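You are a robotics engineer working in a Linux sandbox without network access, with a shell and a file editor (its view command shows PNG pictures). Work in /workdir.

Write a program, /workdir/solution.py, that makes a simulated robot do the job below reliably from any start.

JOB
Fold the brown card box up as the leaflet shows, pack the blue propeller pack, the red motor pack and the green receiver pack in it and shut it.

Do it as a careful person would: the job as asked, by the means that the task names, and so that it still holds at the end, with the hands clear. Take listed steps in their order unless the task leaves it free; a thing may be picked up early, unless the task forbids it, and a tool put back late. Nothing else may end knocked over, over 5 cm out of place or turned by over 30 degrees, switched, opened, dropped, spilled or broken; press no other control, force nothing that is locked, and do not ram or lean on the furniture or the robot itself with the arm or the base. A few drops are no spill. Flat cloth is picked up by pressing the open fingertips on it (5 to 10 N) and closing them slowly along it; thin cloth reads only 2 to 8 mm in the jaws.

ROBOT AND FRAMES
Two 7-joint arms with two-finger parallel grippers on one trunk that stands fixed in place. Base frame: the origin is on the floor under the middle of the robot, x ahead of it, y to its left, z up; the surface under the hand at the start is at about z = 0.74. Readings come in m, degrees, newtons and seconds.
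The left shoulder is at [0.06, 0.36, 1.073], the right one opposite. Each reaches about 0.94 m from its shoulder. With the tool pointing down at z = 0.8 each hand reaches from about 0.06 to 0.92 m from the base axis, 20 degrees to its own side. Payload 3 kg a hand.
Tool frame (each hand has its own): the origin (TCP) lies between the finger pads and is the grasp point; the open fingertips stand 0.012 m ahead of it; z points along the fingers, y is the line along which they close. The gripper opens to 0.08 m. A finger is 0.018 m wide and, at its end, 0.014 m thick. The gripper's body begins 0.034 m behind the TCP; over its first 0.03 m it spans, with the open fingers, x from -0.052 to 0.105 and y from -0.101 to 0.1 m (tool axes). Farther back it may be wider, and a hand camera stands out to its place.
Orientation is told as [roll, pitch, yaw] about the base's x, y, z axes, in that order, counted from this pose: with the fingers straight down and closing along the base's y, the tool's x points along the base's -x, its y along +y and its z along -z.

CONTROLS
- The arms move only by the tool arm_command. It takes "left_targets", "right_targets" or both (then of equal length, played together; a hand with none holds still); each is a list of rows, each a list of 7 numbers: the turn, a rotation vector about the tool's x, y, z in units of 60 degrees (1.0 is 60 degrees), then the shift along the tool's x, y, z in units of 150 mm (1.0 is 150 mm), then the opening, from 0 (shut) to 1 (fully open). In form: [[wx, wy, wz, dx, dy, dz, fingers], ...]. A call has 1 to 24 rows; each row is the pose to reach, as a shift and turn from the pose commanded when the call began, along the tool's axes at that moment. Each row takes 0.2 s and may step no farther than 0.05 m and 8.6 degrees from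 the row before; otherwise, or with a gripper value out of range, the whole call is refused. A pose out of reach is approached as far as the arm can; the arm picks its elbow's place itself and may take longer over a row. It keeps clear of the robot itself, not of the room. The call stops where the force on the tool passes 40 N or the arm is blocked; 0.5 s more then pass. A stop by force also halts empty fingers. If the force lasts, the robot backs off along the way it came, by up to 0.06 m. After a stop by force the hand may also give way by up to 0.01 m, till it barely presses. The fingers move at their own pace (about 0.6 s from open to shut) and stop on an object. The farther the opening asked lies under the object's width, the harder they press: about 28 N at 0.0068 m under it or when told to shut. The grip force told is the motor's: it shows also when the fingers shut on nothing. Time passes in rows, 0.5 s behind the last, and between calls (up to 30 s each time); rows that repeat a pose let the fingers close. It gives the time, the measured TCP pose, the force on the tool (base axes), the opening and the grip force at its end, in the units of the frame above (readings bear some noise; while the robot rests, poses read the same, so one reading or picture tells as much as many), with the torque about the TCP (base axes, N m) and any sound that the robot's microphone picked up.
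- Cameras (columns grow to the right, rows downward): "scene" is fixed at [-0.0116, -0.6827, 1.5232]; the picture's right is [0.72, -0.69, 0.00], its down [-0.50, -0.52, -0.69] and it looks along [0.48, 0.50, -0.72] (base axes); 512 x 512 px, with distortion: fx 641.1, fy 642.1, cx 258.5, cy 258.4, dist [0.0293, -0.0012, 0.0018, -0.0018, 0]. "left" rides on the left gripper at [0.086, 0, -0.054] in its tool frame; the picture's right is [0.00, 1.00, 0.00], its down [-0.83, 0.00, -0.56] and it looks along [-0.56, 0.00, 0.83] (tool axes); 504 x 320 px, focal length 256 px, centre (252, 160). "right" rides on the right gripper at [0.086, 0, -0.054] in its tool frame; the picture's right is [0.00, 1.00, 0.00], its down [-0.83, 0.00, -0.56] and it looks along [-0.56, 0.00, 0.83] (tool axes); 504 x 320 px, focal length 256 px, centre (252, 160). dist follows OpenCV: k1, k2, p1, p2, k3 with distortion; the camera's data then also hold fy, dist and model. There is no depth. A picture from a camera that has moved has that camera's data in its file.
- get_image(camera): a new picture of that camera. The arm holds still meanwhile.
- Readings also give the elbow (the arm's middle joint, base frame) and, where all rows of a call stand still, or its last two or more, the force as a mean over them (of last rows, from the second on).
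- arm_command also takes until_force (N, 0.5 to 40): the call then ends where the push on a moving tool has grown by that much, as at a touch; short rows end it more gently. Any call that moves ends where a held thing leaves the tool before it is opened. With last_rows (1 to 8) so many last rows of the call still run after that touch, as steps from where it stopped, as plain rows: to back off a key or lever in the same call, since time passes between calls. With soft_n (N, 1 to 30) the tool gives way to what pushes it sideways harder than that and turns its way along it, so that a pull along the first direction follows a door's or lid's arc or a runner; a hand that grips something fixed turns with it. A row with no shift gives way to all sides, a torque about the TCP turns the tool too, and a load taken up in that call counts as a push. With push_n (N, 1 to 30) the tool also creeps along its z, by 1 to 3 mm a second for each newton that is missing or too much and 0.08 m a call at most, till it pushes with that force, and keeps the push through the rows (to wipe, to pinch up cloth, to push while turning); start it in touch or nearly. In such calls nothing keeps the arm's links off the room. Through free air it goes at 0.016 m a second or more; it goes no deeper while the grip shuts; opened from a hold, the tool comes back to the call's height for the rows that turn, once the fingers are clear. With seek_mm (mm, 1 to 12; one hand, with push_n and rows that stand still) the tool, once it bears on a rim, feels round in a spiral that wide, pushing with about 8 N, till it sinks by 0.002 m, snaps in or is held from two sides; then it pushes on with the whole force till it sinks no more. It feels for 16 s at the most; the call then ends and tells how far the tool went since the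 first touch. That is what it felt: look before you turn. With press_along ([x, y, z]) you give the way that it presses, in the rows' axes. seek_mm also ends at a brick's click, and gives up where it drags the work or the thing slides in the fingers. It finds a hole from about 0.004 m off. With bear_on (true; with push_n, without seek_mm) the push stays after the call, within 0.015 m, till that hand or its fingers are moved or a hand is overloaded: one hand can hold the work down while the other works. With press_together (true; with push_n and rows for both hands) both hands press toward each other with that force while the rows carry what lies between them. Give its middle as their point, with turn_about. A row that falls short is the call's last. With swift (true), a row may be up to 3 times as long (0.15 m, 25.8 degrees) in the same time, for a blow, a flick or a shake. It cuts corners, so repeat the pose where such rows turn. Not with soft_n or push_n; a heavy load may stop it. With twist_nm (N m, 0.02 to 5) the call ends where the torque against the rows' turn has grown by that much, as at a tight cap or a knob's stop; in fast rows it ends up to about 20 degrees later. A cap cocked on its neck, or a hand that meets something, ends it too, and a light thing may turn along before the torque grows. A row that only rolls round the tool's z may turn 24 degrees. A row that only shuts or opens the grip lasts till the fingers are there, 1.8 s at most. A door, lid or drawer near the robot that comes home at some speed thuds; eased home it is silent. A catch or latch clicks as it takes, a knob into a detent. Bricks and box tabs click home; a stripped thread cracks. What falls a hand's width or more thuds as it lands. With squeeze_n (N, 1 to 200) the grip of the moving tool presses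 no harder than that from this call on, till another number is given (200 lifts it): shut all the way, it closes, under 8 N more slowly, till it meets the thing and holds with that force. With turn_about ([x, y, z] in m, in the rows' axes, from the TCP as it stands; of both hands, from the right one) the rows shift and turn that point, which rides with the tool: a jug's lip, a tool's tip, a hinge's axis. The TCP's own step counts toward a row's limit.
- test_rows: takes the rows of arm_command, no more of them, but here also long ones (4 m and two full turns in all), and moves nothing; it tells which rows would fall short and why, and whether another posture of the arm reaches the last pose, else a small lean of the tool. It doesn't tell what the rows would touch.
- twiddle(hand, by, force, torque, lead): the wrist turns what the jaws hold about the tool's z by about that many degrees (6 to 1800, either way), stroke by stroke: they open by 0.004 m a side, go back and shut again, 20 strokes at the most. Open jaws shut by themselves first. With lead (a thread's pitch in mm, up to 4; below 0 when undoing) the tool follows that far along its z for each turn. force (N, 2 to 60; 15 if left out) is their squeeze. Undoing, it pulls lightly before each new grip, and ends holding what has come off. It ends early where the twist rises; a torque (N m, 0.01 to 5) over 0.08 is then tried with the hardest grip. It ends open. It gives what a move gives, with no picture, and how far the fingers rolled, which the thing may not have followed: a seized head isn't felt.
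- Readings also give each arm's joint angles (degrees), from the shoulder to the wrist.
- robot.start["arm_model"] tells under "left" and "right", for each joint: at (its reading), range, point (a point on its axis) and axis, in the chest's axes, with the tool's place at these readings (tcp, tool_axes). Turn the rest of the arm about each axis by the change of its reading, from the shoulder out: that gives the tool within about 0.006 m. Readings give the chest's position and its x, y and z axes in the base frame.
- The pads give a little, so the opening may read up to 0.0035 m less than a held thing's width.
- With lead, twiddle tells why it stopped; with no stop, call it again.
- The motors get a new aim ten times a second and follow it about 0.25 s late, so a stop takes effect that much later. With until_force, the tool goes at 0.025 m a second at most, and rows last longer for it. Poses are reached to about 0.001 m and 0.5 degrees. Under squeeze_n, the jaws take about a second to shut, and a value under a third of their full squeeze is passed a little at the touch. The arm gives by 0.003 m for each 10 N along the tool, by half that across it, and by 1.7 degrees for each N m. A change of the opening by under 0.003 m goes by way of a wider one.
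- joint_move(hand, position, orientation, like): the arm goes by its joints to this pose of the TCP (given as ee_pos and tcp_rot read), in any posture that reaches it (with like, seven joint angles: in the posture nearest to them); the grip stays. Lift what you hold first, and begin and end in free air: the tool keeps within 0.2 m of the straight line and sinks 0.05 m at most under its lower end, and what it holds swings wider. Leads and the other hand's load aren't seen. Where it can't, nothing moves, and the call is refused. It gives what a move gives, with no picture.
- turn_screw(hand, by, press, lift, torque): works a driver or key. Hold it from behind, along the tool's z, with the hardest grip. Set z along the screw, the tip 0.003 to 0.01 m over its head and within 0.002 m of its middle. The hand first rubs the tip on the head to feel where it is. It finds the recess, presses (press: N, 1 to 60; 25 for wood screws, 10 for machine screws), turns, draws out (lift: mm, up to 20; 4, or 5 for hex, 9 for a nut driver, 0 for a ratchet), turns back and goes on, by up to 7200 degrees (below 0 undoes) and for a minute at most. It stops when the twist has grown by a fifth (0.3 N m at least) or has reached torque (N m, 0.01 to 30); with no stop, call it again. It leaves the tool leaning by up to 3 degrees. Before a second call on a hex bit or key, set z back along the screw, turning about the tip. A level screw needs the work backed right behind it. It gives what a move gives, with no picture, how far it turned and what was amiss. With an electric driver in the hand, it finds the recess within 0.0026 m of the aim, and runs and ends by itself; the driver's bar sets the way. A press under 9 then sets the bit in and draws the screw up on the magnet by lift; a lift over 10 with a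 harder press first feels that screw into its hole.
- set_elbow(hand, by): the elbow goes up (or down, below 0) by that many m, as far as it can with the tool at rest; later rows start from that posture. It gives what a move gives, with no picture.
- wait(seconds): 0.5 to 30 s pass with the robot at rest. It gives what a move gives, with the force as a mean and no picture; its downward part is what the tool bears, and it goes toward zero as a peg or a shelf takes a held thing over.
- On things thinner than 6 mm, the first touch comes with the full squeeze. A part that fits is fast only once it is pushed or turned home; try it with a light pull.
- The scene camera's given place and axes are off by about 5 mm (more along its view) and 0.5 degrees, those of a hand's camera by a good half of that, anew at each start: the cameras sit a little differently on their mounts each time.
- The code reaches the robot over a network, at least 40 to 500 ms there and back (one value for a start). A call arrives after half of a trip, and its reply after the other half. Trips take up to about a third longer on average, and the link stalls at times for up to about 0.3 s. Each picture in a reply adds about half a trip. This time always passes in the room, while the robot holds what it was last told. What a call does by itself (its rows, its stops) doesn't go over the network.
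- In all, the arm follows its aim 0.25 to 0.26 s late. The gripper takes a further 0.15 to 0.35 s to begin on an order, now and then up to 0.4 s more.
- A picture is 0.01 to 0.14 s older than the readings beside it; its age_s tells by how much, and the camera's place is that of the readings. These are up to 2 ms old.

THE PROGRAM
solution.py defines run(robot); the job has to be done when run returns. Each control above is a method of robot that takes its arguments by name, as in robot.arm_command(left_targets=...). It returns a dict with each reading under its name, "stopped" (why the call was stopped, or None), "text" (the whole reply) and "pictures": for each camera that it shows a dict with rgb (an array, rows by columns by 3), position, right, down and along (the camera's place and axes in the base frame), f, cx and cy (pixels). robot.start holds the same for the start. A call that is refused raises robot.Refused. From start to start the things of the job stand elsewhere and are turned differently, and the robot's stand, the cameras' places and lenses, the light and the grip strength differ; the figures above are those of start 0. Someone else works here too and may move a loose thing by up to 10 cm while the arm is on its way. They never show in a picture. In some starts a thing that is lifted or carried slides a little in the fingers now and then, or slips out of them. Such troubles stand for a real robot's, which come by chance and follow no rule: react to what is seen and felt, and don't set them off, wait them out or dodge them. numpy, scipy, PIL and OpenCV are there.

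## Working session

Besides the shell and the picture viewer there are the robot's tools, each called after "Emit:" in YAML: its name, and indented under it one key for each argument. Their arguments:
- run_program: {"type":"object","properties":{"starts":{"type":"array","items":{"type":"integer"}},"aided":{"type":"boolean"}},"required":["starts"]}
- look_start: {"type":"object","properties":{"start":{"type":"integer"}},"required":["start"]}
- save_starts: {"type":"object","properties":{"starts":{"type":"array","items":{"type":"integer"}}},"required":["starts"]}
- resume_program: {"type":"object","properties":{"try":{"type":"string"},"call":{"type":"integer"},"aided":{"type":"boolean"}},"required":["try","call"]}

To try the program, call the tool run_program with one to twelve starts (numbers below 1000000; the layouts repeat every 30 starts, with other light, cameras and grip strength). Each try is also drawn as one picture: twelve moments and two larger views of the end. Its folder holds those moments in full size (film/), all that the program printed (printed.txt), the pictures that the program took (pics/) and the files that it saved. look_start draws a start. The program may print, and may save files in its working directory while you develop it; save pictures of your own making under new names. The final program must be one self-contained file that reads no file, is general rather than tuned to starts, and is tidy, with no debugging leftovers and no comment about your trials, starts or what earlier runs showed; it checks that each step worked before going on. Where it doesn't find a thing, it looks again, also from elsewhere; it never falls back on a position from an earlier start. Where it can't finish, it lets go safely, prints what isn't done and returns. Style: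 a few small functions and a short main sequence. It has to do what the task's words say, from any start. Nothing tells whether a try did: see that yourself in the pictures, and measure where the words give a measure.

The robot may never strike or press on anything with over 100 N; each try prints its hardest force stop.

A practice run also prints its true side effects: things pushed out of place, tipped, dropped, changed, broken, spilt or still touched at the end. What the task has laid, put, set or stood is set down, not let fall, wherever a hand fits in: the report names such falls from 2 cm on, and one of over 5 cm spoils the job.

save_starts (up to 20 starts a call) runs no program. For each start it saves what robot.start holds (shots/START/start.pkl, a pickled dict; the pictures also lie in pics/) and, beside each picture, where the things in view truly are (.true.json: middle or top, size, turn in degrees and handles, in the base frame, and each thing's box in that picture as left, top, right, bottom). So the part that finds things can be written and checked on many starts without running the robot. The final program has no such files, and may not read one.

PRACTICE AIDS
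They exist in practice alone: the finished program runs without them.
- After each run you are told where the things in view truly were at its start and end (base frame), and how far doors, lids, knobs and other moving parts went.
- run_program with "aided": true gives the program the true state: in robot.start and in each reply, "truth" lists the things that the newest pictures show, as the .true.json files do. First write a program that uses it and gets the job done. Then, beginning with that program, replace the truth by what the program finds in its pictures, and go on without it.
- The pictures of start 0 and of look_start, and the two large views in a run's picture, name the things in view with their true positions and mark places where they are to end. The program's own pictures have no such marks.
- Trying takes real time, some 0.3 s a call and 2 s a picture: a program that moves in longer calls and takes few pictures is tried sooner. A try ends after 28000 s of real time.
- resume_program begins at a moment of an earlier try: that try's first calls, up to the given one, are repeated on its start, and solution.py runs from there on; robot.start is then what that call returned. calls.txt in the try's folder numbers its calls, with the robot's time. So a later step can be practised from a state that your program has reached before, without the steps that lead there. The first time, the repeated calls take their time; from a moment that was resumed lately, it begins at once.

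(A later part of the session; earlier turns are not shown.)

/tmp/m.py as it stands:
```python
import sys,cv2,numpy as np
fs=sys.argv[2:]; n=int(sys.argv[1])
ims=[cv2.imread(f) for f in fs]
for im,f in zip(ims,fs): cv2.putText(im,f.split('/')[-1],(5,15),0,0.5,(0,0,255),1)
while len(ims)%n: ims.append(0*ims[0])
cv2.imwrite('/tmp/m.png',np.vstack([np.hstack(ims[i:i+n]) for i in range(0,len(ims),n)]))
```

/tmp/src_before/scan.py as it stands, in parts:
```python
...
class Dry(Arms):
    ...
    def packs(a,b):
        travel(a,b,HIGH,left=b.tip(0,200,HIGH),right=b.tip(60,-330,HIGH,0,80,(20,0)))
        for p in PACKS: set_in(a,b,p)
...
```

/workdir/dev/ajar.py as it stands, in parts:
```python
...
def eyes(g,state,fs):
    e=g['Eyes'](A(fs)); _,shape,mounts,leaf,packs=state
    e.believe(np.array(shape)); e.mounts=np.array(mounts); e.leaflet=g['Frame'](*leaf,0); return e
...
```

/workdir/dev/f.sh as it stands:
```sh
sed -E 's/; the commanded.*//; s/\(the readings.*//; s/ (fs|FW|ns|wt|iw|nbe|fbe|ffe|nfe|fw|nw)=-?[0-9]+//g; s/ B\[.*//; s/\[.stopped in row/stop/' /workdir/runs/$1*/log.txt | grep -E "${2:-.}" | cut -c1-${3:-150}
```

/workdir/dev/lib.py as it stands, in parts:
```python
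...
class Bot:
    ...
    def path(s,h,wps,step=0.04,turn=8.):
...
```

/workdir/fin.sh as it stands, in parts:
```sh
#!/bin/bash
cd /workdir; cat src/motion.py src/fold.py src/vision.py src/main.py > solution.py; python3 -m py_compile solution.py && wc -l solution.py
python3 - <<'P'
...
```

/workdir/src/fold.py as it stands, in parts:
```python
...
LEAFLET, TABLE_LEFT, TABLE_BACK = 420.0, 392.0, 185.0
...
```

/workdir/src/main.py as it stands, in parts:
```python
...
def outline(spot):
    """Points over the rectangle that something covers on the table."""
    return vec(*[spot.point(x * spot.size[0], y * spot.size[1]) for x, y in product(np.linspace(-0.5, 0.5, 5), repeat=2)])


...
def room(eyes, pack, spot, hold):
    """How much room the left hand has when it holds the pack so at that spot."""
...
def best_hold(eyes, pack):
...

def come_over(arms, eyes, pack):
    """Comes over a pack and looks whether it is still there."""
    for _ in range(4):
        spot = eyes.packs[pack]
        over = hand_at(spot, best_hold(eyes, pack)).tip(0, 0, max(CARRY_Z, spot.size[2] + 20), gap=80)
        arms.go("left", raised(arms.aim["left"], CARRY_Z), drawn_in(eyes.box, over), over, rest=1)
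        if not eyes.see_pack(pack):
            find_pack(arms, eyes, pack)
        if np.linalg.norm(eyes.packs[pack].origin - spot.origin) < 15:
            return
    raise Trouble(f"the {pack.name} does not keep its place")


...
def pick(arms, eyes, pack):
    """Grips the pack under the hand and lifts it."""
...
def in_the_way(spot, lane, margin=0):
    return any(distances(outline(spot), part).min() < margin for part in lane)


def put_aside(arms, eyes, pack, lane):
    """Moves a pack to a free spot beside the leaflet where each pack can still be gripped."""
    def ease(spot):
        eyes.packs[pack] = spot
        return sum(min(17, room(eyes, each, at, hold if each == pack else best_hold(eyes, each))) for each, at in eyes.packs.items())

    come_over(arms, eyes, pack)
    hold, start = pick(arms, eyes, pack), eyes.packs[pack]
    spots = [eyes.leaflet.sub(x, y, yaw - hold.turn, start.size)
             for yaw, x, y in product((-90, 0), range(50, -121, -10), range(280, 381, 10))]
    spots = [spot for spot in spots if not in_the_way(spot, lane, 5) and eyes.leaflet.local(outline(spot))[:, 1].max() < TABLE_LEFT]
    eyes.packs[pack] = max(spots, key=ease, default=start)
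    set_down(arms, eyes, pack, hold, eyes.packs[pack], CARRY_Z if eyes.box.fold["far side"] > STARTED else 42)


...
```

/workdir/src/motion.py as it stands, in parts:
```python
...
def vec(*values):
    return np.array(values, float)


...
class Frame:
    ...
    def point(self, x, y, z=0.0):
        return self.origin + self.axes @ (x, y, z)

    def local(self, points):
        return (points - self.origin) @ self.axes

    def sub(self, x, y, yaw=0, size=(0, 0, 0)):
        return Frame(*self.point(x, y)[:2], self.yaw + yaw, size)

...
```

View /tmp/ends.png

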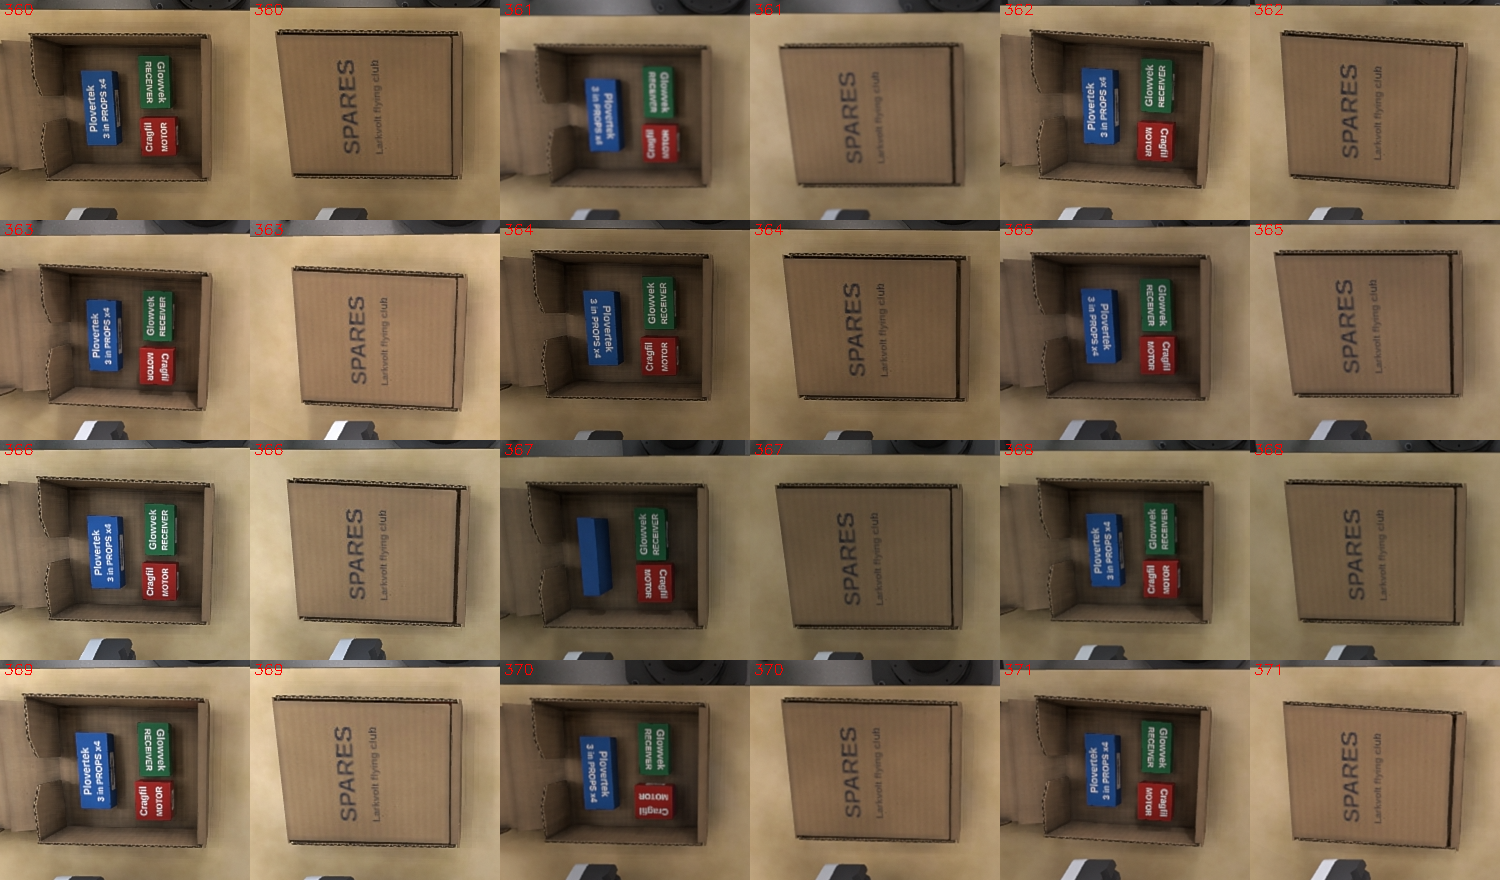

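```bash
cd /workdir; grep -E "SEE" runs/146_start337/log.txt | sed -E 's/^(SEE\[[0-9]+\] [a-z]+).* (B\[[^]]*\](!\[[^]]*\])?).*/\1 \2/' | head -34 | tr '\n' ';' | cut -c1-900; echo; ls runs/147_start367/pics | grep left.png | tr -d 'a-z_.' | tr '\n' ' '; echo; ls runs/147_start371/pics | grep png | tail -8 | tr '\n' ' '
```

```text
SEE[3] find B[ 36 247];SEE[9] find B[ 36 246];SEE[11] red B[ 36 246];SEE[21] red B[ 36 246];SEE[24] box B[ 36 247];SEE[26] blue B[ 36 246];SEE[36] blue B[206 162];SEE[38] blue B[213 158]![ 6.5 -0.2];SEE[41] box B[213 158]![ 6.5 -0.2];SEE[47] box B[180 192]![ 6.5 -0.2];SEE[57] box B[180 137]![ 6.5 -0.2];SEE[78] box B[180 139]![ 6.5 -0.2];SEE[100] box B[180 141]![ 6.5 -0.2];SEE[110] box B[180 141]![ 6.5 -0.2];SEE[120] box B[179 143]![ 6.5 -0.2];SEE[131] box B[179 143]![ 6.5 -0.2];SEE[140] box B[179 143]![ 6.5 -0.2];SEE[148] box B[179 143]![ 6.5 -0.2];SEE[157] box B[179 143]![ 6.5 -0.2];SEE[178] box B[179 143]![ 6.5 -0.2];SEE[193] box B[178 142]![ 6.5 -0.2];SEE[201] box B[175  34]![ 6.5 -0.2];SEE[223] box B[176  34]![ 6.5 -0.2];SEE[233] box B[174  33]![ 5.3 -0.4];SEE[248] box B[175  33]![ 6.3 -0.5];SEE[275] box B[173  33]![ 6.3 -0.8];SEE[303] box B[172  35]![ 5.9 -0. ];SEE[320] box B[175  2

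000 002 006 009 013 026 029 032 045 047 050 058 070 095 121 133 145 156 167 177 187 209 224 233 255 265 283 311 339 358 376 394 398 400 409 414 424 426 430 441 443 447 457 459 470 481 
419_left.png 420_right.png 429_left.png 439_left.png 440_right.png 451_left.png 460_left.png 461_right.png 
```

```bash
cd /workdir/runs; python3 /tmp/m.py 3 147_start367/pics/{032,045,047}_left.png 147_start371/pics/{429,439,451}_left.png; cd ..; bash dev/f.sh 146_start337 . 120 | awk '/^SEE\[26\]/{p=1} p' | head -11
```

```text
SEE[26] blue True [ 357.9 -147.2   11.4] err [-0.1 -0.2  0.1]
[27] pick:1045 L[ 36.6 246.9  63.4] g48.1/0 F[0 0 0] b[ 0  0 -1]-0  
[28] pick:1046 L[ 35.6 246.2   9.6] g48.1/0 F[0 0 0] b[ 0  0 -1]-0  
[29] grip:143 L[ 35.5 246.3   9.5] g32.4/44 F[0 0 0] b[ 0  0 -1]-0  
[30] pick:1051 L[ 36.4 246.7  35.7] g32.4/44 F[0 1 0] b[ 0  0 -1]-0  
[31] set_down:1062 L[206.3 162.1  40.4] g32.4/44 F[ 0 -1  0] b[ 0  0 -1]-0  
[32] set_down:1065 L[206.2 161.3  26.1] g32.4/44 F[1 0 1] b[ 0  0 -1]-0  stop 3 (left hand): the force on the tool chang
[33] set_down:1065 b[ 0  0 -1]-0  
[34] grip:143 L[206.6 162.   25.8] g41.5/0 F[0 0 0] b[ 0  0 -1]-0  
[35] set_down:1067 L[205.2 162.5  75.6] g41.5/0 F[-1  0  0] b[ 0  0 -1]-0  
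SEE[36] blue False [ 357.9 -147.2   11.4] err [-0.1 -0.1  0. ]
```

View /tmp/m.png

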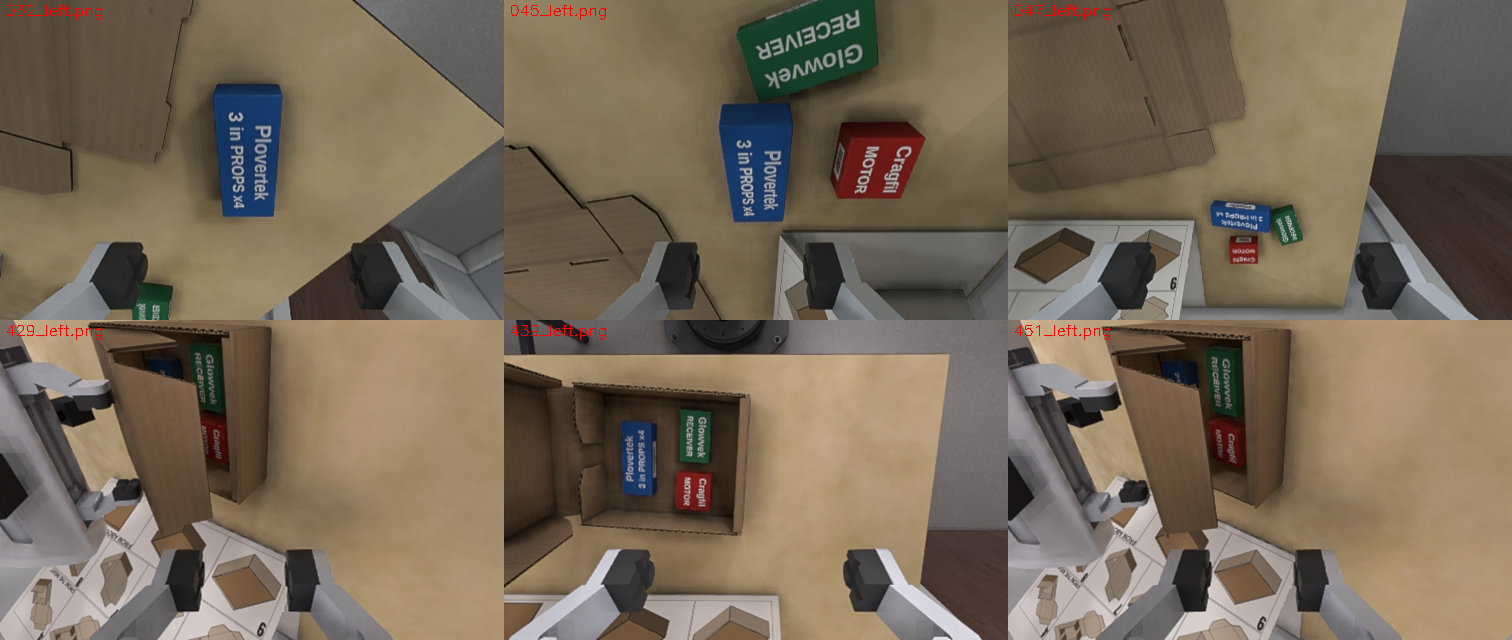

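```bash
cd /workdir; python3 - <<'E'
import sys; sys.path.insert(0,'dev'); from ed import sub
sub('src/main.py',[('''    come_over(arms, eyes, pack)
    hold, start = pick(arms, eyes, pack), eyes.packs[pack]
''','''    def free(spot):
        others = [at for other, at in eyes.packs.items() if other != pack]
        crowded = in_the_way(spot, lane + others, 4) or any(in_the_way(at, [spot], 4) for at in others)
        return not crowded and eyes.leaflet.local(outline(spot))[:, 1].max() < TABLE_LEFT

    come_over(arms, eyes, pack)
    hold, start = pick(arms, eyes, pack), eyes.packs[pack]
'''),
('''    spots = [spot for spot in spots if not in_the_way(spot, lane, 5) and eyes.leaflet.local(outline(spot))[:, 1].max() < TABLE_LEFT]
    eyes.packs[pack] = max(spots, key=ease, default=start)''','''    eyes.packs[pack] = max(filter(free, spots), key=ease, default=start)''')])
E
timeout 550 python3 dev/mock.py 2>&1 | grep -v While > /tmp/mock.txt; grep -E "TROUBLE|room(-[0-9]+|[0-9]|1[0-4])\b" /tmp/mock.txt | cut -c1-420
```

```text
1 2890 b-21/0 room11{'g': 11} ->[-50. 320.]-90 room18 g0/0 room33 ->[-110.  340.]0 room24 square[ 414. -218.] shove68 slide[414. -83.] b21/0 room17  r0/180 room60  g0/0 room85 
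7 754 r0/0 room44 ->[ 50. 280.]-90 room18 b0/0 room89 ->[-200.  334.]32.0 room89 b0/0 room89 ->[-200.  334.]32.0 room89 b0/0 room89 ->[-200.  334.]32.0 room89 b0/0 room89 ->[-200.  334.]32.0 room89 b0/0 room89 ->[-200.  334.]32.0 room89 b0/0 room89 ->[-200.  334.]32.0 room89 b0/0 room89 ->[-200.  334.]32.0 room89 b0/0 room89 ->[-200.  334.]32.0 room89 b0/0 room89 ->[-200.  334.]32.0 room89 b0/0 room89 ->[-200.  334.]
15 3023 g0/0 room26 ->[ 50. 280.]-90 room18 b0/0 room38 ->[  0. 340.]-90 room26 r0/180 room119 ->[ 50. 360.]-180 room18 square[ 364. -247.] shove157 slide[364.  15.] b21/0 room11{'g': 11}  r0/90 room33  g0/0 room18 
16 2901 g0/0 room28 ->[ 50. 350.]-90 room28 b0/0 room70 ->[-20. 310.]-90 room18 square[ 366. -127.] shove37 slide[366.  15.] b0/0 room18  r11/180 room12{'leaf': 12}  g0/0 room33 
```

```bash
cd /workdir; python3 - <<'E'
import sys; sys.path.insert(0,'dev'); from ed import sub
sub('src/main.py',[('range(280, 381, 10)','range(250, 381, 10)'),
('''    return vec(*[spot.point(x * spot.size[0], y * spot.size[1]) for x, y in product(np.linspace(-0.5, 0.5, 5), repeat=2)])''',
'''    return spot.origin + (np.indices((5, 5)).reshape(2, -1).T / 4 - 0.5) * spot.size[:2] @ spot.axes.T[:2]''')])
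E
time timeout 550 python3 dev/mock.py 2>&1 | grep -v While > /tmp/mock.txt; grep -E "^7 |TROUBLE|room(-[0-9]+|[0-9]|1[0-4])\b" /tmp/mock.txt | cut -c1-300; grep -oE "\->\[[^]]*\]-?[0-9]+" /tmp/mock.txt | grep -E " 2[5-7]0" | sort | uniq -c
(python3 dev/mc.py 0 120 > /tmp/mc1.txt 2>&1 & python3 dev/mc.py 120 240 > /tmp/mc2.txt 2>&1; wait); cat /tmp/mc1.txt /tmp/mc2.txt > /tmp/mc.txt; wc -l /tmp/mc.txt; grep TROUBLE /tmp/mc.txt | cut -c1-260
```

```text
1 2905 b-21/0 room11{'g': 11} ->[ 30. 250.]-90 room20 g0/0 room72 ->[-40. 260.]-90 room20 square[ 414. -218.] shove68 slide[414. -83.] b-21/0 room20  r0/180 room35  g0/0 room20 
7 2898 r0/0 room44 ->[ 50. 280.]-90 room18 b0/0 room89 ->[-20. 260.]-90 room20 square[ 358. -147.] shove57 slide[358.  15.] b0/0 room20  r0/0 room18  g0/180 room31 
16 2901 g0/0 room28 ->[ 50. 350.]-90 room28 b0/0 room70 ->[-20. 310.]-90 room18 square[ 366. -127.] shove37 slide[366.  15.] b0/0 room18  r11/180 room12{'leaf': 12}  g0/0 room33 
      1 ->[ 30. 250.]-90
      1 ->[ 30. 260.]-90
      1 ->[-20. 260.]-270
      4 ->[-20. 260.]-90
      1 ->[-30. 270.]-270
      1 ->[-40. 260.]-90
240 /tmp/mc.txt
119 g0/0 room60 ->[ 50. 280.]-90 room18 r0/90 room24 ->[ 50. 340.]-180 room22 b0/0 room130 ->[-20. 260.]-90 room20 square[ 416. -207.] shove56 slide[416. -82.] MOVED b[-81. 211.] TROUBLE could not pack the blue propeller pack
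134 square[ 464. -212.] shove32 r0/0 room52 ->[ 50. 280.]-90 room18 b0/0 room136 ->[-20. 260.]-90 room18 slide[464. -60.] MOVED b[-65. 227.] TROUBLE could not pack the blue propeller pack
real	0m10.457s
user	0m20.046s
sys	0m0.174s
```

```bash
cd /workdir; python3 - <<'E'
import sys; sys.path.insert(0,'dev'); from ed import sub
sub('src/main.py',[('''        return sum(min(17, room(eyes, each, at, hold if each == pack else best_hold(eyes, each))) for each, at in eyes.packs.items())''',
'''        rooms = [room(eyes, each, at, hold if each == pack else best_hold(eyes, each)) for each, at in eyes.packs.items()]
        return np.minimum(rooms, 17).sum() + min(eyes.leaflet.local(spot.origin)[1], 275) / 10''')])
E
timeout 550 python3 dev/mock.py 2>&1 | grep -v While > /tmp/mock.txt; grep -E " 2[5-7]0\.\]|TROUBLE|room(-[0-9]+|[0-9]|1[0-4])\b" /tmp/mock.txt | cut -c1-260
(python3 dev/mc.py 0 120 > /tmp/mc1.txt 2>&1 & python3 dev/mc.py 120 240 > /tmp/mc2.txt 2>&1; wait); cat /tmp/mc1.txt /tmp/mc2.txt | grep TROUBLE | cut -c1-260; ./fin.sh; cp solution.py old/final_148.py; cp -r src old/src_148; grep -n "def put_aside" -A22 solution.py
```

```text
1 2890 b-21/0 room11{'g': 11} ->[-50. 320.]-90 room18 g0/0 room33 ->[-110.  340.]0 room24 square[ 414. -218.] shove68 slide[414. -83.] b21/0 room17  r0/180 room60  g0/0 room85 
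7 2898 r0/0 room44 ->[ 50. 280.]-90 room18 b0/0 room89 ->[-20. 270.]-90 room18 square[ 358. -147.] shove57 slide[358.  15.] b0/0 room18  r0/0 room18  g0/180 room31 
15 3021 g0/0 room26 ->[ 50. 280.]-90 room18 b0/0 room38 ->[  0. 340.]-90 room26 r0/180 room119 ->[-20. 260.]-270 room20 square[ 364. -247.] shove157 slide[364.  15.] b0/0 room26  r0/180 room20  g0/0 room18 
16 2901 g0/0 room28 ->[ 50. 350.]-90 room28 b0/0 room70 ->[-20. 310.]-90 room18 square[ 366. -127.] shove37 slide[366.  15.] b0/0 room18  r11/180 room12{'leaf': 12}  g0/0 room33 
1312 solution.py
unused ['__init__', 'run', '_']
undefined set()
longest line 154 []
1104:def put_aside(arms, eyes, pack, lane):
1105-    """Moves a pack to a free spot beside the leaflet where each pack can still be gripped."""
1106-    def ease(spot):
1107-        eyes.packs[pack] = spot
1108-        rooms = [room(eyes, each, at, hold if each == pack else best_hold(eyes, each)) for each, at in eyes.packs.items()]
1109-        return np.minimum(rooms, 17).sum() + min(eyes.leaflet.local(spot.origin)[1], 275) / 10
1110-
1111-    def free(spot):
1112-        others = [at for other, at in eyes.packs.items() if other != pack]
1113-        crowded = in_the_way(spot, lane + others, 4) or any(in_the_way(at, [spot], 4) for at in others)
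1114-        return not crowded and eyes.leaflet.local(outline(spot))[:, 1].max() < TABLE_LEFT
1115-
1116-    come_over(arms, eyes, pack)
1117-    hold, start = pick(arms, eyes, pack), eyes.packs[pack]
1118-    spots = [eyes.leaflet.sub(x, y, yaw - hold.turn, start.size)
1119-             for yaw, x, y in product((-90, 0), range(50, -121, -10), range(250, 381, 10))]
1120-    eyes.packs[pack] = max(filter(free, spots), key=ease, default=start)
1121-    set_down(arms, eyes, pack, hold, eyes.packs[pack], CARRY_Z if eyes.box.fold["far side"] > STARTED else 42)
1122-
1123-
1124-def clear_lane(arms, eyes, goal, parts, *fingers):
1125-    """Tells whether the box's way to `goal` and the `fingers`' spots are free, or else moves a pack away; `parts` are the box's room."""
1126-    way = ((eyes.box.toward(goal, 0.5), 44), (goal, 0))
```

Emit:
run_program:
  starts: [397,375,373,374,376,379,384,385,386,387,388,389]

```text
start 397: the program ran to its end; ended at 1014 s after 433 calls; force stops 2, the hardest at 40 N; side effects: none; picture: runs/148_start397/film.png
truly, at the start (base frame, m): brown card box middle [0.358, -0.147, 0.741], turned -169.0 degrees; blue propeller pack middle [0.345, 0.102, 0.749], turned 32.0 degrees; brown card box inside top [0.358, -0.149, 0.743], turned -169.0 degrees; red motor pack middle [0.434, 0.057, 0.75], turned -14.0 degrees; green receiver pack middle [0.55, 0.115, 0.748], turned -161.0 degrees; box leaflet middle [0.642, -0.232, 0.873], turned -90.0 degrees; brown card box left back ear middle [0.475, -0.238, 0.741], turned to 0.0 degrees (shut 90.0, open 0.0); brown card box left side middle [0.453, -0.128, 0.741], turned to -0.0 degrees (shut 90.0, open 0.0); brown card box back wall middle [0.38, -0.257, 0.741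], turned to -0.0 degrees (shut 90.0, open 0.0); brown card box left lid wing middle [0.487, -0.348, 0.741], turned to 0.0 degrees (shut 90.0, open 0.0); brown card box lid middle [0.401, -0.362, 0.741], turned to 0.0 degrees (shut 90.0, open 0.0); brown card box left front ear middle [0.431, -0.018, 0.741], turned to -0.0 degrees (shut 90.0, open 0.0); brown card box right back ear middle [0.285, -0.276, 0.741], turned to 0.0 degrees (shut 90.0, open 0.0); label carton middle [0.683, -0.225, 1.249], turned -94.0 degrees; brown card box right side middle [0.263, -0.166, 0.741], turned to -0.0 degrees (shut 90.0, open 0.0); brown card box front wall middle [0.336, -0.037, 0.741], turned to -0.0 degrees (shut 90.0, open 0.0)
truly, at the end (base frame, m): brown card box middle [0.368, 0.046, 0.741], turned 177.0 degrees; brown card box wall top middle [0.372, 0.129, 0.792], turned to 92.3 degrees (shut 90.0, open 0.0); brown card box lid flap middle [0.372, 0.121, 0.771], turned to 87.1 degrees (shut 90.0, open 0.0); brown card box front wall middle [0.372, 0.133, 0.767], turned to 89.4 degrees (shut 90.0, open 0.0); brown card box inner wall middle [0.372, 0.125, 0.767], turned to 86.9 degrees (shut 90.0, open 0.0); brown card box lid middle [0.368, 0.039, 0.792], turned to 92.6 degrees (shut 90.0, open 0.0); brown card box left lid wing middle [0.435, 0.039, 0.772], turned to 88.1 degrees (shut 90.0, open 0.0); brown card box back wall middle [0.364, -0.042, 0.767], turned to 87.5 degrees (shut 90.0, open 0.0); brown card box left side middle [0.44, 0.042, 0.767], turned to 89.4 degrees (shut 90.0, open 0.0); brown card box right lid wing middle [0.301, 0.045, 0.772], turned to 89.0 degrees (shut 90.0, open 0.0); brown card box right side middle [0.296, 0.049, 0.767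], turned to 89.4 degrees (shut 90.0, open 0.0); box leaflet middle [0.642, -0.232, 0.873], turned -90.0 degrees; label carton middle [0.683, -0.225, 1.249], turned -94.0 degrees
truly, parts that move: brown card box left back ear turns from 90 (shut) to 0 (open) degrees: 0 at the start, 0 to 167.2 on the way, 89.4 at the end; brown card box left side turns from 90 (shut) to 0 (open) degrees: -0 at the start, -0 to 126.6 on the way, 89.4 at the end; brown card box back wall turns from 90 (shut) to 0 (open) degrees: -0 at the start, -0.7 to 90.5 on the way, 87.5 at the end; brown card box left lid wing turns from 90 (shut) to 0 (open) degrees: 0 at the start, 0 to 170.8 on the way, 88.1 at the end; brown card box lid turns from 90 (shut) to 0 (open) degrees: 0 at the start, -2.3 to 92.6 on the way, 92.6 at the end; brown card box left front ear turns from 90 (shut) to 0 (open) degrees: -0 at the start, -0 to 166.7 on the way, 89.6 at the end; brown card box right back ear turns from 90 (shut) to 0 (open) degrees: 0 at the start, 0 to 167 on the way, 89.4 at the end; brown card box right side turns from 90 (shut) to 0 (open) degrees: -0 at the start, -0.1 to 127.5 on the way, 89.4 at the end
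The box is folded, packed and shut.

start 375: the program ran to its end; ended at 1077 s after 478 calls; force stops 1, the hardest at 40 N; side effects: none; picture: runs/148_start375/film.png
truly, at the start (base frame, m): brown card box middle [0.385, -0.247, 0.741], turned 173.0 degrees; blue propeller pack middle [0.318, 0.078, 0.749], turned 40.0 degrees; brown card box inside top [0.385, -0.249, 0.743], turned 173.0 degrees; red motor pack middle [0.305, -0.019, 0.75], turned 68.0 degrees; green receiver pack middle [0.414, 0.064, 0.748], turned -136.0 degrees; brown card box left back ear middle [0.469, -0.369, 0.741], turned to 0.0 degrees (shut 90.0, open 0.0); brown card box back wall middle [0.372, -0.359, 0.741], turned to -0.0 degrees (shut 90.0, open 0.0); box leaflet middle [0.649, -0.27, 0.873], turned -90.0 degrees; brown card box left lid wing middle [0.446, -0.478, 0.741], turned to 0.0 degrees (shut 90.0, open 0.0); brown card box lid middle [0.36, -0.465, 0.741], turned to 0.0 degrees (shut 90.0, open 0.0); brown card box left side middle [0.482, -0.258, 0.741], turned to -0.0 degrees (shut 90.0, open 0.0); brown card box right back ear middle [0.276, -0.347, 0.741], turned to 0.0 degrees (shut 90.0, open 0.0); brown card box right lid wing middle [0.273, -0.459, 0.741], turned to 0.0 degrees (shut 90.0, open 0.0); brown card box inner wall middle [0.404, -0.079, 0.741], turned to 0.0 degrees (shut 90.0, open 0.0); brown card box right side middle [0.288, -0.236, 0.741], turned to -0.0 degrees (shut 90.0, open 0.0); brown card box lid flap middle [0.349, -0.567, 0.741], turned to 0.0 degrees (shut 90.0, open 0.0)
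truly, at the end (base frame, m): brown card box middle [0.374, 0.039, 0.741], turned 178.0 degrees; brown card box wall top middle [0.377, 0.122, 0.793], turned to 78.5 degrees (shut 90.0, open 0.0); brown card box lid flap middle [0.376, 0.115, 0.774], turned to 90.5 degrees (shut 90.0, open 0.0); brown card box inner wall middle [0.377, 0.118, 0.769], turned to 100.5 degrees (shut 90.0, open 0.0); brown card box front wall middle [0.377, 0.125, 0.767], turned to 89.6 degrees (shut 90.0, open 0.0); brown card box lid middle [0.373, 0.033, 0.794], turned to 89.5 degrees (shut 90.0, open 0.0); brown card box right front ear middle [0.334, 0.124, 0.767], turned to 89.6 degrees (shut 90.0, open 0.0); brown card box left lid wing middle [0.441, 0.035, 0.774], turned to 89.0 degrees (shut 90.0, open 0.0); brown card box back wall middle [0.371, -0.048, 0.767], turned to 89.7 degrees (shut 90.0, open 0.0); brown card box left side middle [0.446, 0.036, 0.767], turned to 89.1 degrees (shut 90.0, open 0.0); brown card box right lid wing middle [0.306, 0.04, 0.774], turned to 89.5 degrees (shut 90.0, open 0.0); brown card box right side middle [0.302, 0.041, 0.767], turned to 89.1 degrees (shut 90.0, open 0.0); box leaflet middle [0.649, -0.27, 0.873], turned -90.0 degrees
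truly, parts that move: brown card box left back ear turns from 90 (shut) to 0 (open) degrees: 0 at the start, 0 to 166.6 on the way, 89.9 at the end; brown card box back wall turns from 90 (shut) to 0 (open) degrees: -0 at the start, -0.8 to 90.5 on the way, 89.7 at the end; brown card box left lid wing turns from 90 (shut) to 0 (open) degrees: 0 at the start, 0 to 171.6 on the way, 89 at the end; brown card box lid turns from 90 (shut) to 0 (open) degrees: 0 at the start, -4.3 to 89.5 on the way, 89.5 at the end; brown card box left side turns from 90 (shut) to 0 (open) degrees: -0 at the start, -0 to 127.5 on the way, 89.1 at the end; brown card box right back ear turns from 90 (shut) to 0 (open) degrees: 0 at the start, 0 to 167 on the way, 89.6 at the end; brown card box right lid wing turns from 90 (shut) to 0 (open) degrees: 0 at the start, 0 to 172 on the way, 89.5 at the end; brown card box inner wall turns from 90 (shut) to 0 (open) degrees: 0 at the start, 0 to 110.1 on the way, 100.5 at the end
While trying to lay the blank straight: the green receiver pack slipped out of the fingers
The box is folded, packed and shut.

start 373: the program ran to its end; ended at 974 s after 432 calls; force stops 1, the hardest at 40 N; side effects: none; picture: runs/148_start373/film.png
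truly, at the start (base frame, m): brown card box middle [0.396, -0.158, 0.741], turned 173.0 degrees; blue propeller pack middle [0.332, 0.1, 0.749], turned -175.0 degrees; brown card box inside top [0.396, -0.16, 0.743], turned 173.0 degrees; red motor pack middle [0.425, 0.095, 0.75], turned 38.0 degrees; green receiver pack middle [0.537, 0.042, 0.748], turned 158.0 degrees; brown card box left back ear middle [0.478, -0.281, 0.741], turned to 0.0 degrees (shut 90.0, open 0.0); brown card box back wall middle [0.381, -0.269, 0.741], turned to -0.0 degrees (shut 90.0, open 0.0); box leaflet middle [0.649, -0.22, 0.873], turned -90.0 degrees; brown card box left lid wing middle [0.453, -0.39, 0.741], turned to 0.0 degrees (shut 90.0, open 0.0); brown card box lid middle [0.368, -0.375, 0.741], turned to 0.0 degrees (shut 90.0, open 0.0); brown card box left side middle [0.492, -0.17, 0.741], turned to -0.0 degrees (shut 90.0, open 0.0); brown card box right back ear middle [0.285, -0.256, 0.741], turned to 0.0 degrees (shut 90.0, open 0.0); brown card box right lid wing middle [0.281, -0.367, 0.741], turned to 0.0 degrees (shut 90.0, open 0.0); brown card box lid flap middle [0.354, -0.477, 0.741], turned to 0.0 degrees (shut 90.0, open 0.0); brown card box right side middle [0.3, -0.145, 0.741], turned to -0.0 degrees (shut 90.0, open 0.0); brown card box left front ear middle [0.507, -0.059, 0.741], turned to -0.0 degrees (shut 90.0, open 0.0)
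truly, at the end (base frame, m): brown card box wall top middle [0.37, 0.129, 0.793], turned to 82.4 degrees (shut 90.0, open 0.0); brown card box lid flap middle [0.37, 0.122, 0.772], turned to 90.3 degrees (shut 90.0, open 0.0); brown card box inner wall middle [0.37, 0.126, 0.768], turned to 96.7 degrees (shut 90.0, open 0.0); brown card box front wall middle [0.37, 0.133, 0.767], turned to 89.5 degrees (shut 90.0, open 0.0); brown card box lid middle [0.366, 0.041, 0.793], turned to 89.8 degrees (shut 90.0, open 0.0); brown card box left lid wing middle [0.434, 0.041, 0.773], turned to 89.1 degrees (shut 90.0, open 0.0); brown card box back wall middle [0.363, -0.041, 0.767], turned to 90.0 degrees (shut 90.0, open 0.0); brown card box left side middle [0.438, 0.043, 0.767], turned to 89.2 degrees (shut 90.0, open 0.0); brown card box right lid wing middle [0.299, 0.047, 0.773], turned to 89.5 degrees (shut 90.0, open 0.0); brown card box right side middle [0.295, 0.049, 0.767], turned to 89.2 degrees (shut 90.0, open 0.0); box leaflet middle [0.649, -0.22, 0.873], turned -90.0 degrees
truly, parts that move: brown card box left back ear turns from 90 (shut) to 0 (open) degrees: 0 at the start, 0 to 167.3 on the way, 89.7 at the end; brown card box back wall turns from 90 (shut) to 0 (open) degrees: -0 at the start, -0.9 to 90.5 on the way, 90 at the end; brown card box left lid wing turns from 90 (shut) to 0 (open) degrees: 0 at the start, 0 to 172 on the way, 89.1 at the end; brown card box lid turns from 90 (shut) to 0 (open) degrees: 0 at the start, -2.3 to 89.8 on the way, 89.8 at the end; brown card box left side turns from 90 (shut) to 0 (open) degrees: -0 at the start, -0 to 125.9 on the way, 89.2 at the end; brown card box right back ear turns from 90 (shut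) to 0 (open) degrees: 0 at the start, 0 to 165.9 on the way, 89.6 at the end; brown card box right lid wing turns from 90 (shut) to 0 (open) degrees: 0 at the start, -0.1 to 172 on the way, 89.5 at the end; brown card box lid flap turns from 90 (shut) to 0 (open) degrees: 0 at the start, -5.2 to 115.9 on the way, 90.3 at the end
The box is folded, packed and shut.

start 374: the program ran to its end; ended at 917 s after 416 calls; force stops 0; side effects: none; picture: runs/148_start374/film.png
truly, at the start (base frame, m): brown card box middle [0.474, -0.212, 0.741], turned 176.0 degrees; blue propeller pack middle [0.404, 0.101, 0.749], turned -74.0 degrees; brown card box inside top [0.474, -0.214, 0.743], turned 176.0 degrees; red motor pack middle [0.505, 0.095, 0.75], turned 60.0 degrees; green receiver pack middle [0.622, 0.109, 0.748], turned -169.0 degrees; box leaflet middle [0.749, -0.22, 0.873], turned -90.0 degrees; brown card box left side middle [0.571, -0.219, 0.741], turned to -0.0 degrees (shut 90.0, open 0.0); brown card box left back ear middle [0.563, -0.33, 0.741], turned to 0.0 degrees (shut 90.0, open 0.0); brown card box back wall middle [0.466, -0.324, 0.741], turned to -0.0 degrees (shut 90.0, open 0.0); brown card box left front ear middle [0.579, -0.107, 0.741], turned to -0.0 degrees (shut 90.0, open 0.0); brown card box front wall middle [0.483, -0.1, 0.741], turned to -0.0 degrees (shut 90.0, open 0.0); brown card box right side middle [0.377, -0.205, 0.741], turned to -0.0 degrees (shut 90.0, open 0.0); brown card box wall top middle [0.485, -0.071, 0.741], turned to -0.0 degrees (shut 90.0, open 0.0); brown card box left lid wing middle [0.545, -0.44, 0.741], turned to 0.0 degrees (shut 90.0, open 0.0); brown card box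 right back ear middle [0.369, -0.316, 0.741], turned to 0.0 degrees (shut 90.0, open 0.0); brown card box lid middle [0.458, -0.431, 0.741], turned to 0.0 degrees (shut 90.0, open 0.0)
truly, at the end (base frame, m): brown card box wall top middle [0.477, 0.051, 0.793], turned to 80.7 degrees (shut 90.0, open 0.0); brown card box lid flap middle [0.476, 0.044, 0.773], turned to 90.9 degrees (shut 90.0, open 0.0); brown card box inner wall middle [0.476, 0.047, 0.768], turned to 98.4 degrees (shut 90.0, open 0.0); brown card box front wall middle [0.477, 0.054, 0.767], turned to 89.5 degrees (shut 90.0, open 0.0); brown card box lid middle [0.473, -0.037, 0.793], turned to 89.3 degrees (shut 90.0, open 0.0); brown card box left lid wing middle [0.54, -0.036, 0.773], turned to 88.7 degrees (shut 90.0, open 0.0); brown card box back wall middle [0.469, -0.119, 0.767], turned to 90.3 degrees (shut 90.0, open 0.0); brown card box left side middle [0.545, -0.035, 0.767], turned to 89.2 degrees (shut 90.0, open 0.0); brown card box right lid wing middle [0.405, -0.031, 0.773], turned to 88.2 degrees (shut 90.0, open 0.0); brown card box right side middle [0.401, -0.029, 0.767], turned to 89.2 degrees (shut 90.0, open 0.0); box leaflet middle [0.749, -0.22, 0.873], turned -90.0 degrees; light switch middle [0.836, 0.16, 1.15], turned to 9.0 degrees (shut -9.0, open 9.0); lens carton middle [0.783, -0.191, 1.247], turned -89.0 degrees; bearing carton middle [0.783, -0.012, 1.243], turned -87.0 degrees; label carton middle [0.783, -0.275, 1.249], turned -94.0 degrees; skid carton middle [0.783, -0.103, 1.255], turned -92.0 degrees
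truly, parts that move: brown card box left side turns from 90 (shut) to 0 (open) degrees: -0 at the start, -0 to 124.1 on the way, 89.2 at the end; brown card box left back ear turns from 90 (shut) to 0 (open) degrees: 0 at the start, 0 to 167 on the way, 89.8 at the end; brown card box back wall turns from 90 (shut) to 0 (open) degrees: -0 at the start, -0.6 to 90.5 on the way, 90.3 at the end; brown card box left front ear turns from 90 (shut) to 0 (open) degrees: -0 at the start, -0 to 166.3 on the way, 89.6 at the end; brown card box front wall turns from 90 (shut) to 0 (open) degrees: -0 at the start, -0.3 to 90.5 on the way, 89.5 at the end; brown card box right side turns from 90 (shut) to 0 (open) degrees: -0 at the start, -0 to 125 on the way, 89.2 at the end; brown card box wall top turns from 90 (shut) to 0 (open) degrees: -0 at the start, -0.2 to 95.3 on the way, 80.7 at the end; brown card box left lid wing turns from 90 (shut) to 0 (open) degrees: 0 at the start, 0 to 172 on the way, 88.7 at the end
The box is folded, packed and shut.

start 376: the program ran to its end; ended at 1191 s after 478 calls; force stops 7, the hardest at 50 N; side effects: spares box on the floor; picture: runs/148_start376/film.png
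truly, at the start (base frame, m): brown card box middle [0.412, -0.127, 0.741], turned -180.0 degrees; blue propeller pack middle [0.366, 0.161, 0.749], turned -96.0 degrees; brown card box inside top [0.412, -0.128, 0.743], turned -180.0 degrees; red motor pack middle [0.59, 0.17, 0.75], turned 139.0 degrees; green receiver pack middle [0.495, 0.113, 0.748], turned -55.0 degrees; box leaflet middle [0.65, -0.098, 0.873], turned -90.0 degrees; label carton middle [0.683, -0.175, 1.249], turned -94.0 degrees; lens carton middle [0.683, -0.091, 1.247], turned -89.0 degrees; brown card box left side middle [0.509, -0.126, 0.741], turned to -0.0 degrees (shut 90.0, open 0.0); brown card box left back ear middle [0.51, -0.238, 0.741], turned to 0.0 degrees (shut 90.0, open 0.0); brown card box back wall middle [0.413, -0.239, 0.741], turned to -0.0 degrees (shut 90.0, open 0.0); brown card box left front ear middle [0.508, -0.013, 0.741], turned to -0.0 degrees (shut 90.0, open 0.0); brown card box front wall middle [0.411, -0.014, 0.741], turned to -0.0 degrees (shut 90.0, open 0.0); brown card box inner wall middle [0.411, 0.043, 0.741], turned to 0.0 degrees (shut 90.0, open 0.0); brown card box right side middle [0.315, -0.127, 0.741], turned to -0.0 degrees (shut 90.0, open 0.0); brown card box wall top middle [0.411, 0.015, 0.741], turned to -0.0 degrees (shut 90.0, open 0.0)
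truly, at the end (base frame, m): brown card box middle [0.391, 0.445, 0.001], turned 178.0 degrees; blue propeller pack middle [0.385, 0.455, 0.012], turned 12.0 degrees; brown card box inside top [0.391, 0.444, 0.003], turned 178.0 degrees; red motor pack middle [0.423, 0.501, 0.013], turned 178.0 degrees; green receiver pack middle [0.359, 0.501, 0.011], turned 1.0 degrees; lens carton middle [0.683, -0.091, 1.247], turned -89.0 degrees; box leaflet middle [0.65, -0.098, 0.873], turned -90.0 degrees; label carton middle [0.683, -0.175, 1.249], turned -94.0 degrees
truly, parts that move: brown card box left side turns from 90 (shut) to 0 (open) degrees: -0 at the start, -0 to 123.9 on the way, 88.9 at the end; brown card box left back ear turns from 90 (shut) to 0 (open) degrees: 0 at the start, 0 to 167 on the way, 90.9 at the end; brown card box back wall turns from 90 (shut) to 0 (open) degrees: -0 at the start, -1.1 to 90.5 on the way, 61.3 at the end; brown card box left front ear turns from 90 (shut) to 0 (open) degrees: -0 at the start, -0 to 165.8 on the way, 89.6 at the end; brown card box front wall turns from 90 (shut) to 0 (open) degrees: -0 at the start, -0.5 to 90.5 on the way, 89.5 at the end; brown card box inner wall turns from 90 (shut) to 0 (open) degrees: 0 at the start, 0 to 104.8 on the way, 94.2 at the end; brown card box right side turns from 90 (shut) to 0 (open) degrees: -0 at the start, -0 to 128.3 on the way, 88.9 at the end; brown card box wall top turns from 90 (shut) to 0 (open) degrees: -0 at the start, -0.2 to 95.5 on the way, 85 at the end
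While trying to shut the lid: the flap came down on the front wall
While trying to shut the lid: a move was stopped: out of reach
While trying to shut the lid: the box was not seen with its lid ajar
Stopped: the box was not found. Not done: shut the box.

start 379: the program ran to its end; ended at 664 s after 270 calls; force stops 1, the hardest at 40 N; side effects: none; picture: runs/148_start379/film.png
truly, at the start (base frame, m): brown card box middle [0.511, -0.103, 0.741], turned -166.0 degrees; blue propeller pack middle [0.508, 0.198, 0.749], turned -68.0 degrees; brown card box inside top [0.511, -0.104, 0.743], turned -166.0 degrees; red motor pack middle [0.62, 0.12, 0.75], turned 47.0 degrees; green receiver pack middle [0.65, 0.224, 0.748], turned 140.0 degrees; brown card box back wall middle [0.538, -0.212, 0.741], turned to -0.0 degrees (shut 90.0, open 0.0); brown card box right side middle [0.417, -0.126, 0.741], turned to -0.0 degrees (shut 90.0, open 0.0); brown card box right back ear middle [0.444, -0.235, 0.741], turned to 0.0 degrees (shut 90.0, open 0.0); brown card box left side middle [0.605, -0.079, 0.741], turned to -0.0 degrees (shut 90.0, open 0.0); brown card box left back ear middle [0.632, -0.188, 0.741], turned to 0.0 degrees (shut 90.0, open 0.0); label carton middle [0.833, -0.175, 1.249], turned -94.0 degrees; brown card box front wall middle [0.484, 0.006, 0.741], turned to -0.0 degrees (shut 90.0, open 0.0); brown card box lid middle [0.564, -0.315, 0.741], turned to 0.0 degrees (shut 90.0, open 0.0); box leaflet middle [0.799, -0.12, 0.873], turned -90.0 degrees; brown card box left front ear middle [0.578, 0.03, 0.741], turned to -0.0 degrees (shut 90.0, open 0.0); brown card box right lid wing middle [0.481, -0.34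, 0.741], turned to 0.0 degrees (shut 90.0, open 0.0)
truly, at the end (base frame, m): brown card box middle [0.514, -0.019, 0.741], turned -180.0 degrees; blue propeller pack middle [0.508, 0.198, 0.749], turned -68.0 degrees; brown card box inside top [0.514, -0.021, 0.743], turned -180.0 degrees; red motor pack middle [0.753, 0.16, 0.75], turned 0.0 degrees; green receiver pack middle [0.65, 0.224, 0.748], turned 140.0 degrees; brown card box lid flap middle [0.514, -0.302, 0.871], turned to -2.2 degrees (shut 90.0, open 0.0); brown card box lid middle [0.514, -0.217, 0.814], turned to 2.0 degrees (shut 90.0, open 0.0); brown card box left lid wing middle [0.601, -0.219, 0.816], turned to 0.2 degrees (shut 90.0, open 0.0); brown card box wall top middle [0.514, 0.064, 0.793], turned to 84.5 degrees (shut 90.0, open 0.0); brown card box right lid wing middle [0.427, -0.22, 0.816], turned to 0.3 degrees (shut 90.0, open 0.0); brown card box left front ear middle [0.556, 0.064, 0.768], turned to 89.7 degrees (shut 90.0, open 0.0); brown card box inner wall middle [0.514, 0.06, 0.768], turned to 94.6 degrees (shut 90.0, open 0.0); brown card box front wall middle [0.514, 0.068, 0.767], turned to 89.5 degrees (shut 90.0, open 0.0); brown card box right front ear middle [0.471, 0.064, 0.768], turned to 89.7 degrees (shut 90.0, open 0.0); brown card box left back ear middle [0.557, -0.102, 0.768], turned to 90.1 degrees (shut 90.0, open 0.0); brown card box back wall middle [0.514, -0.128, 0.755], turned to 32.0 degrees (shut 90.0, open 0.0)
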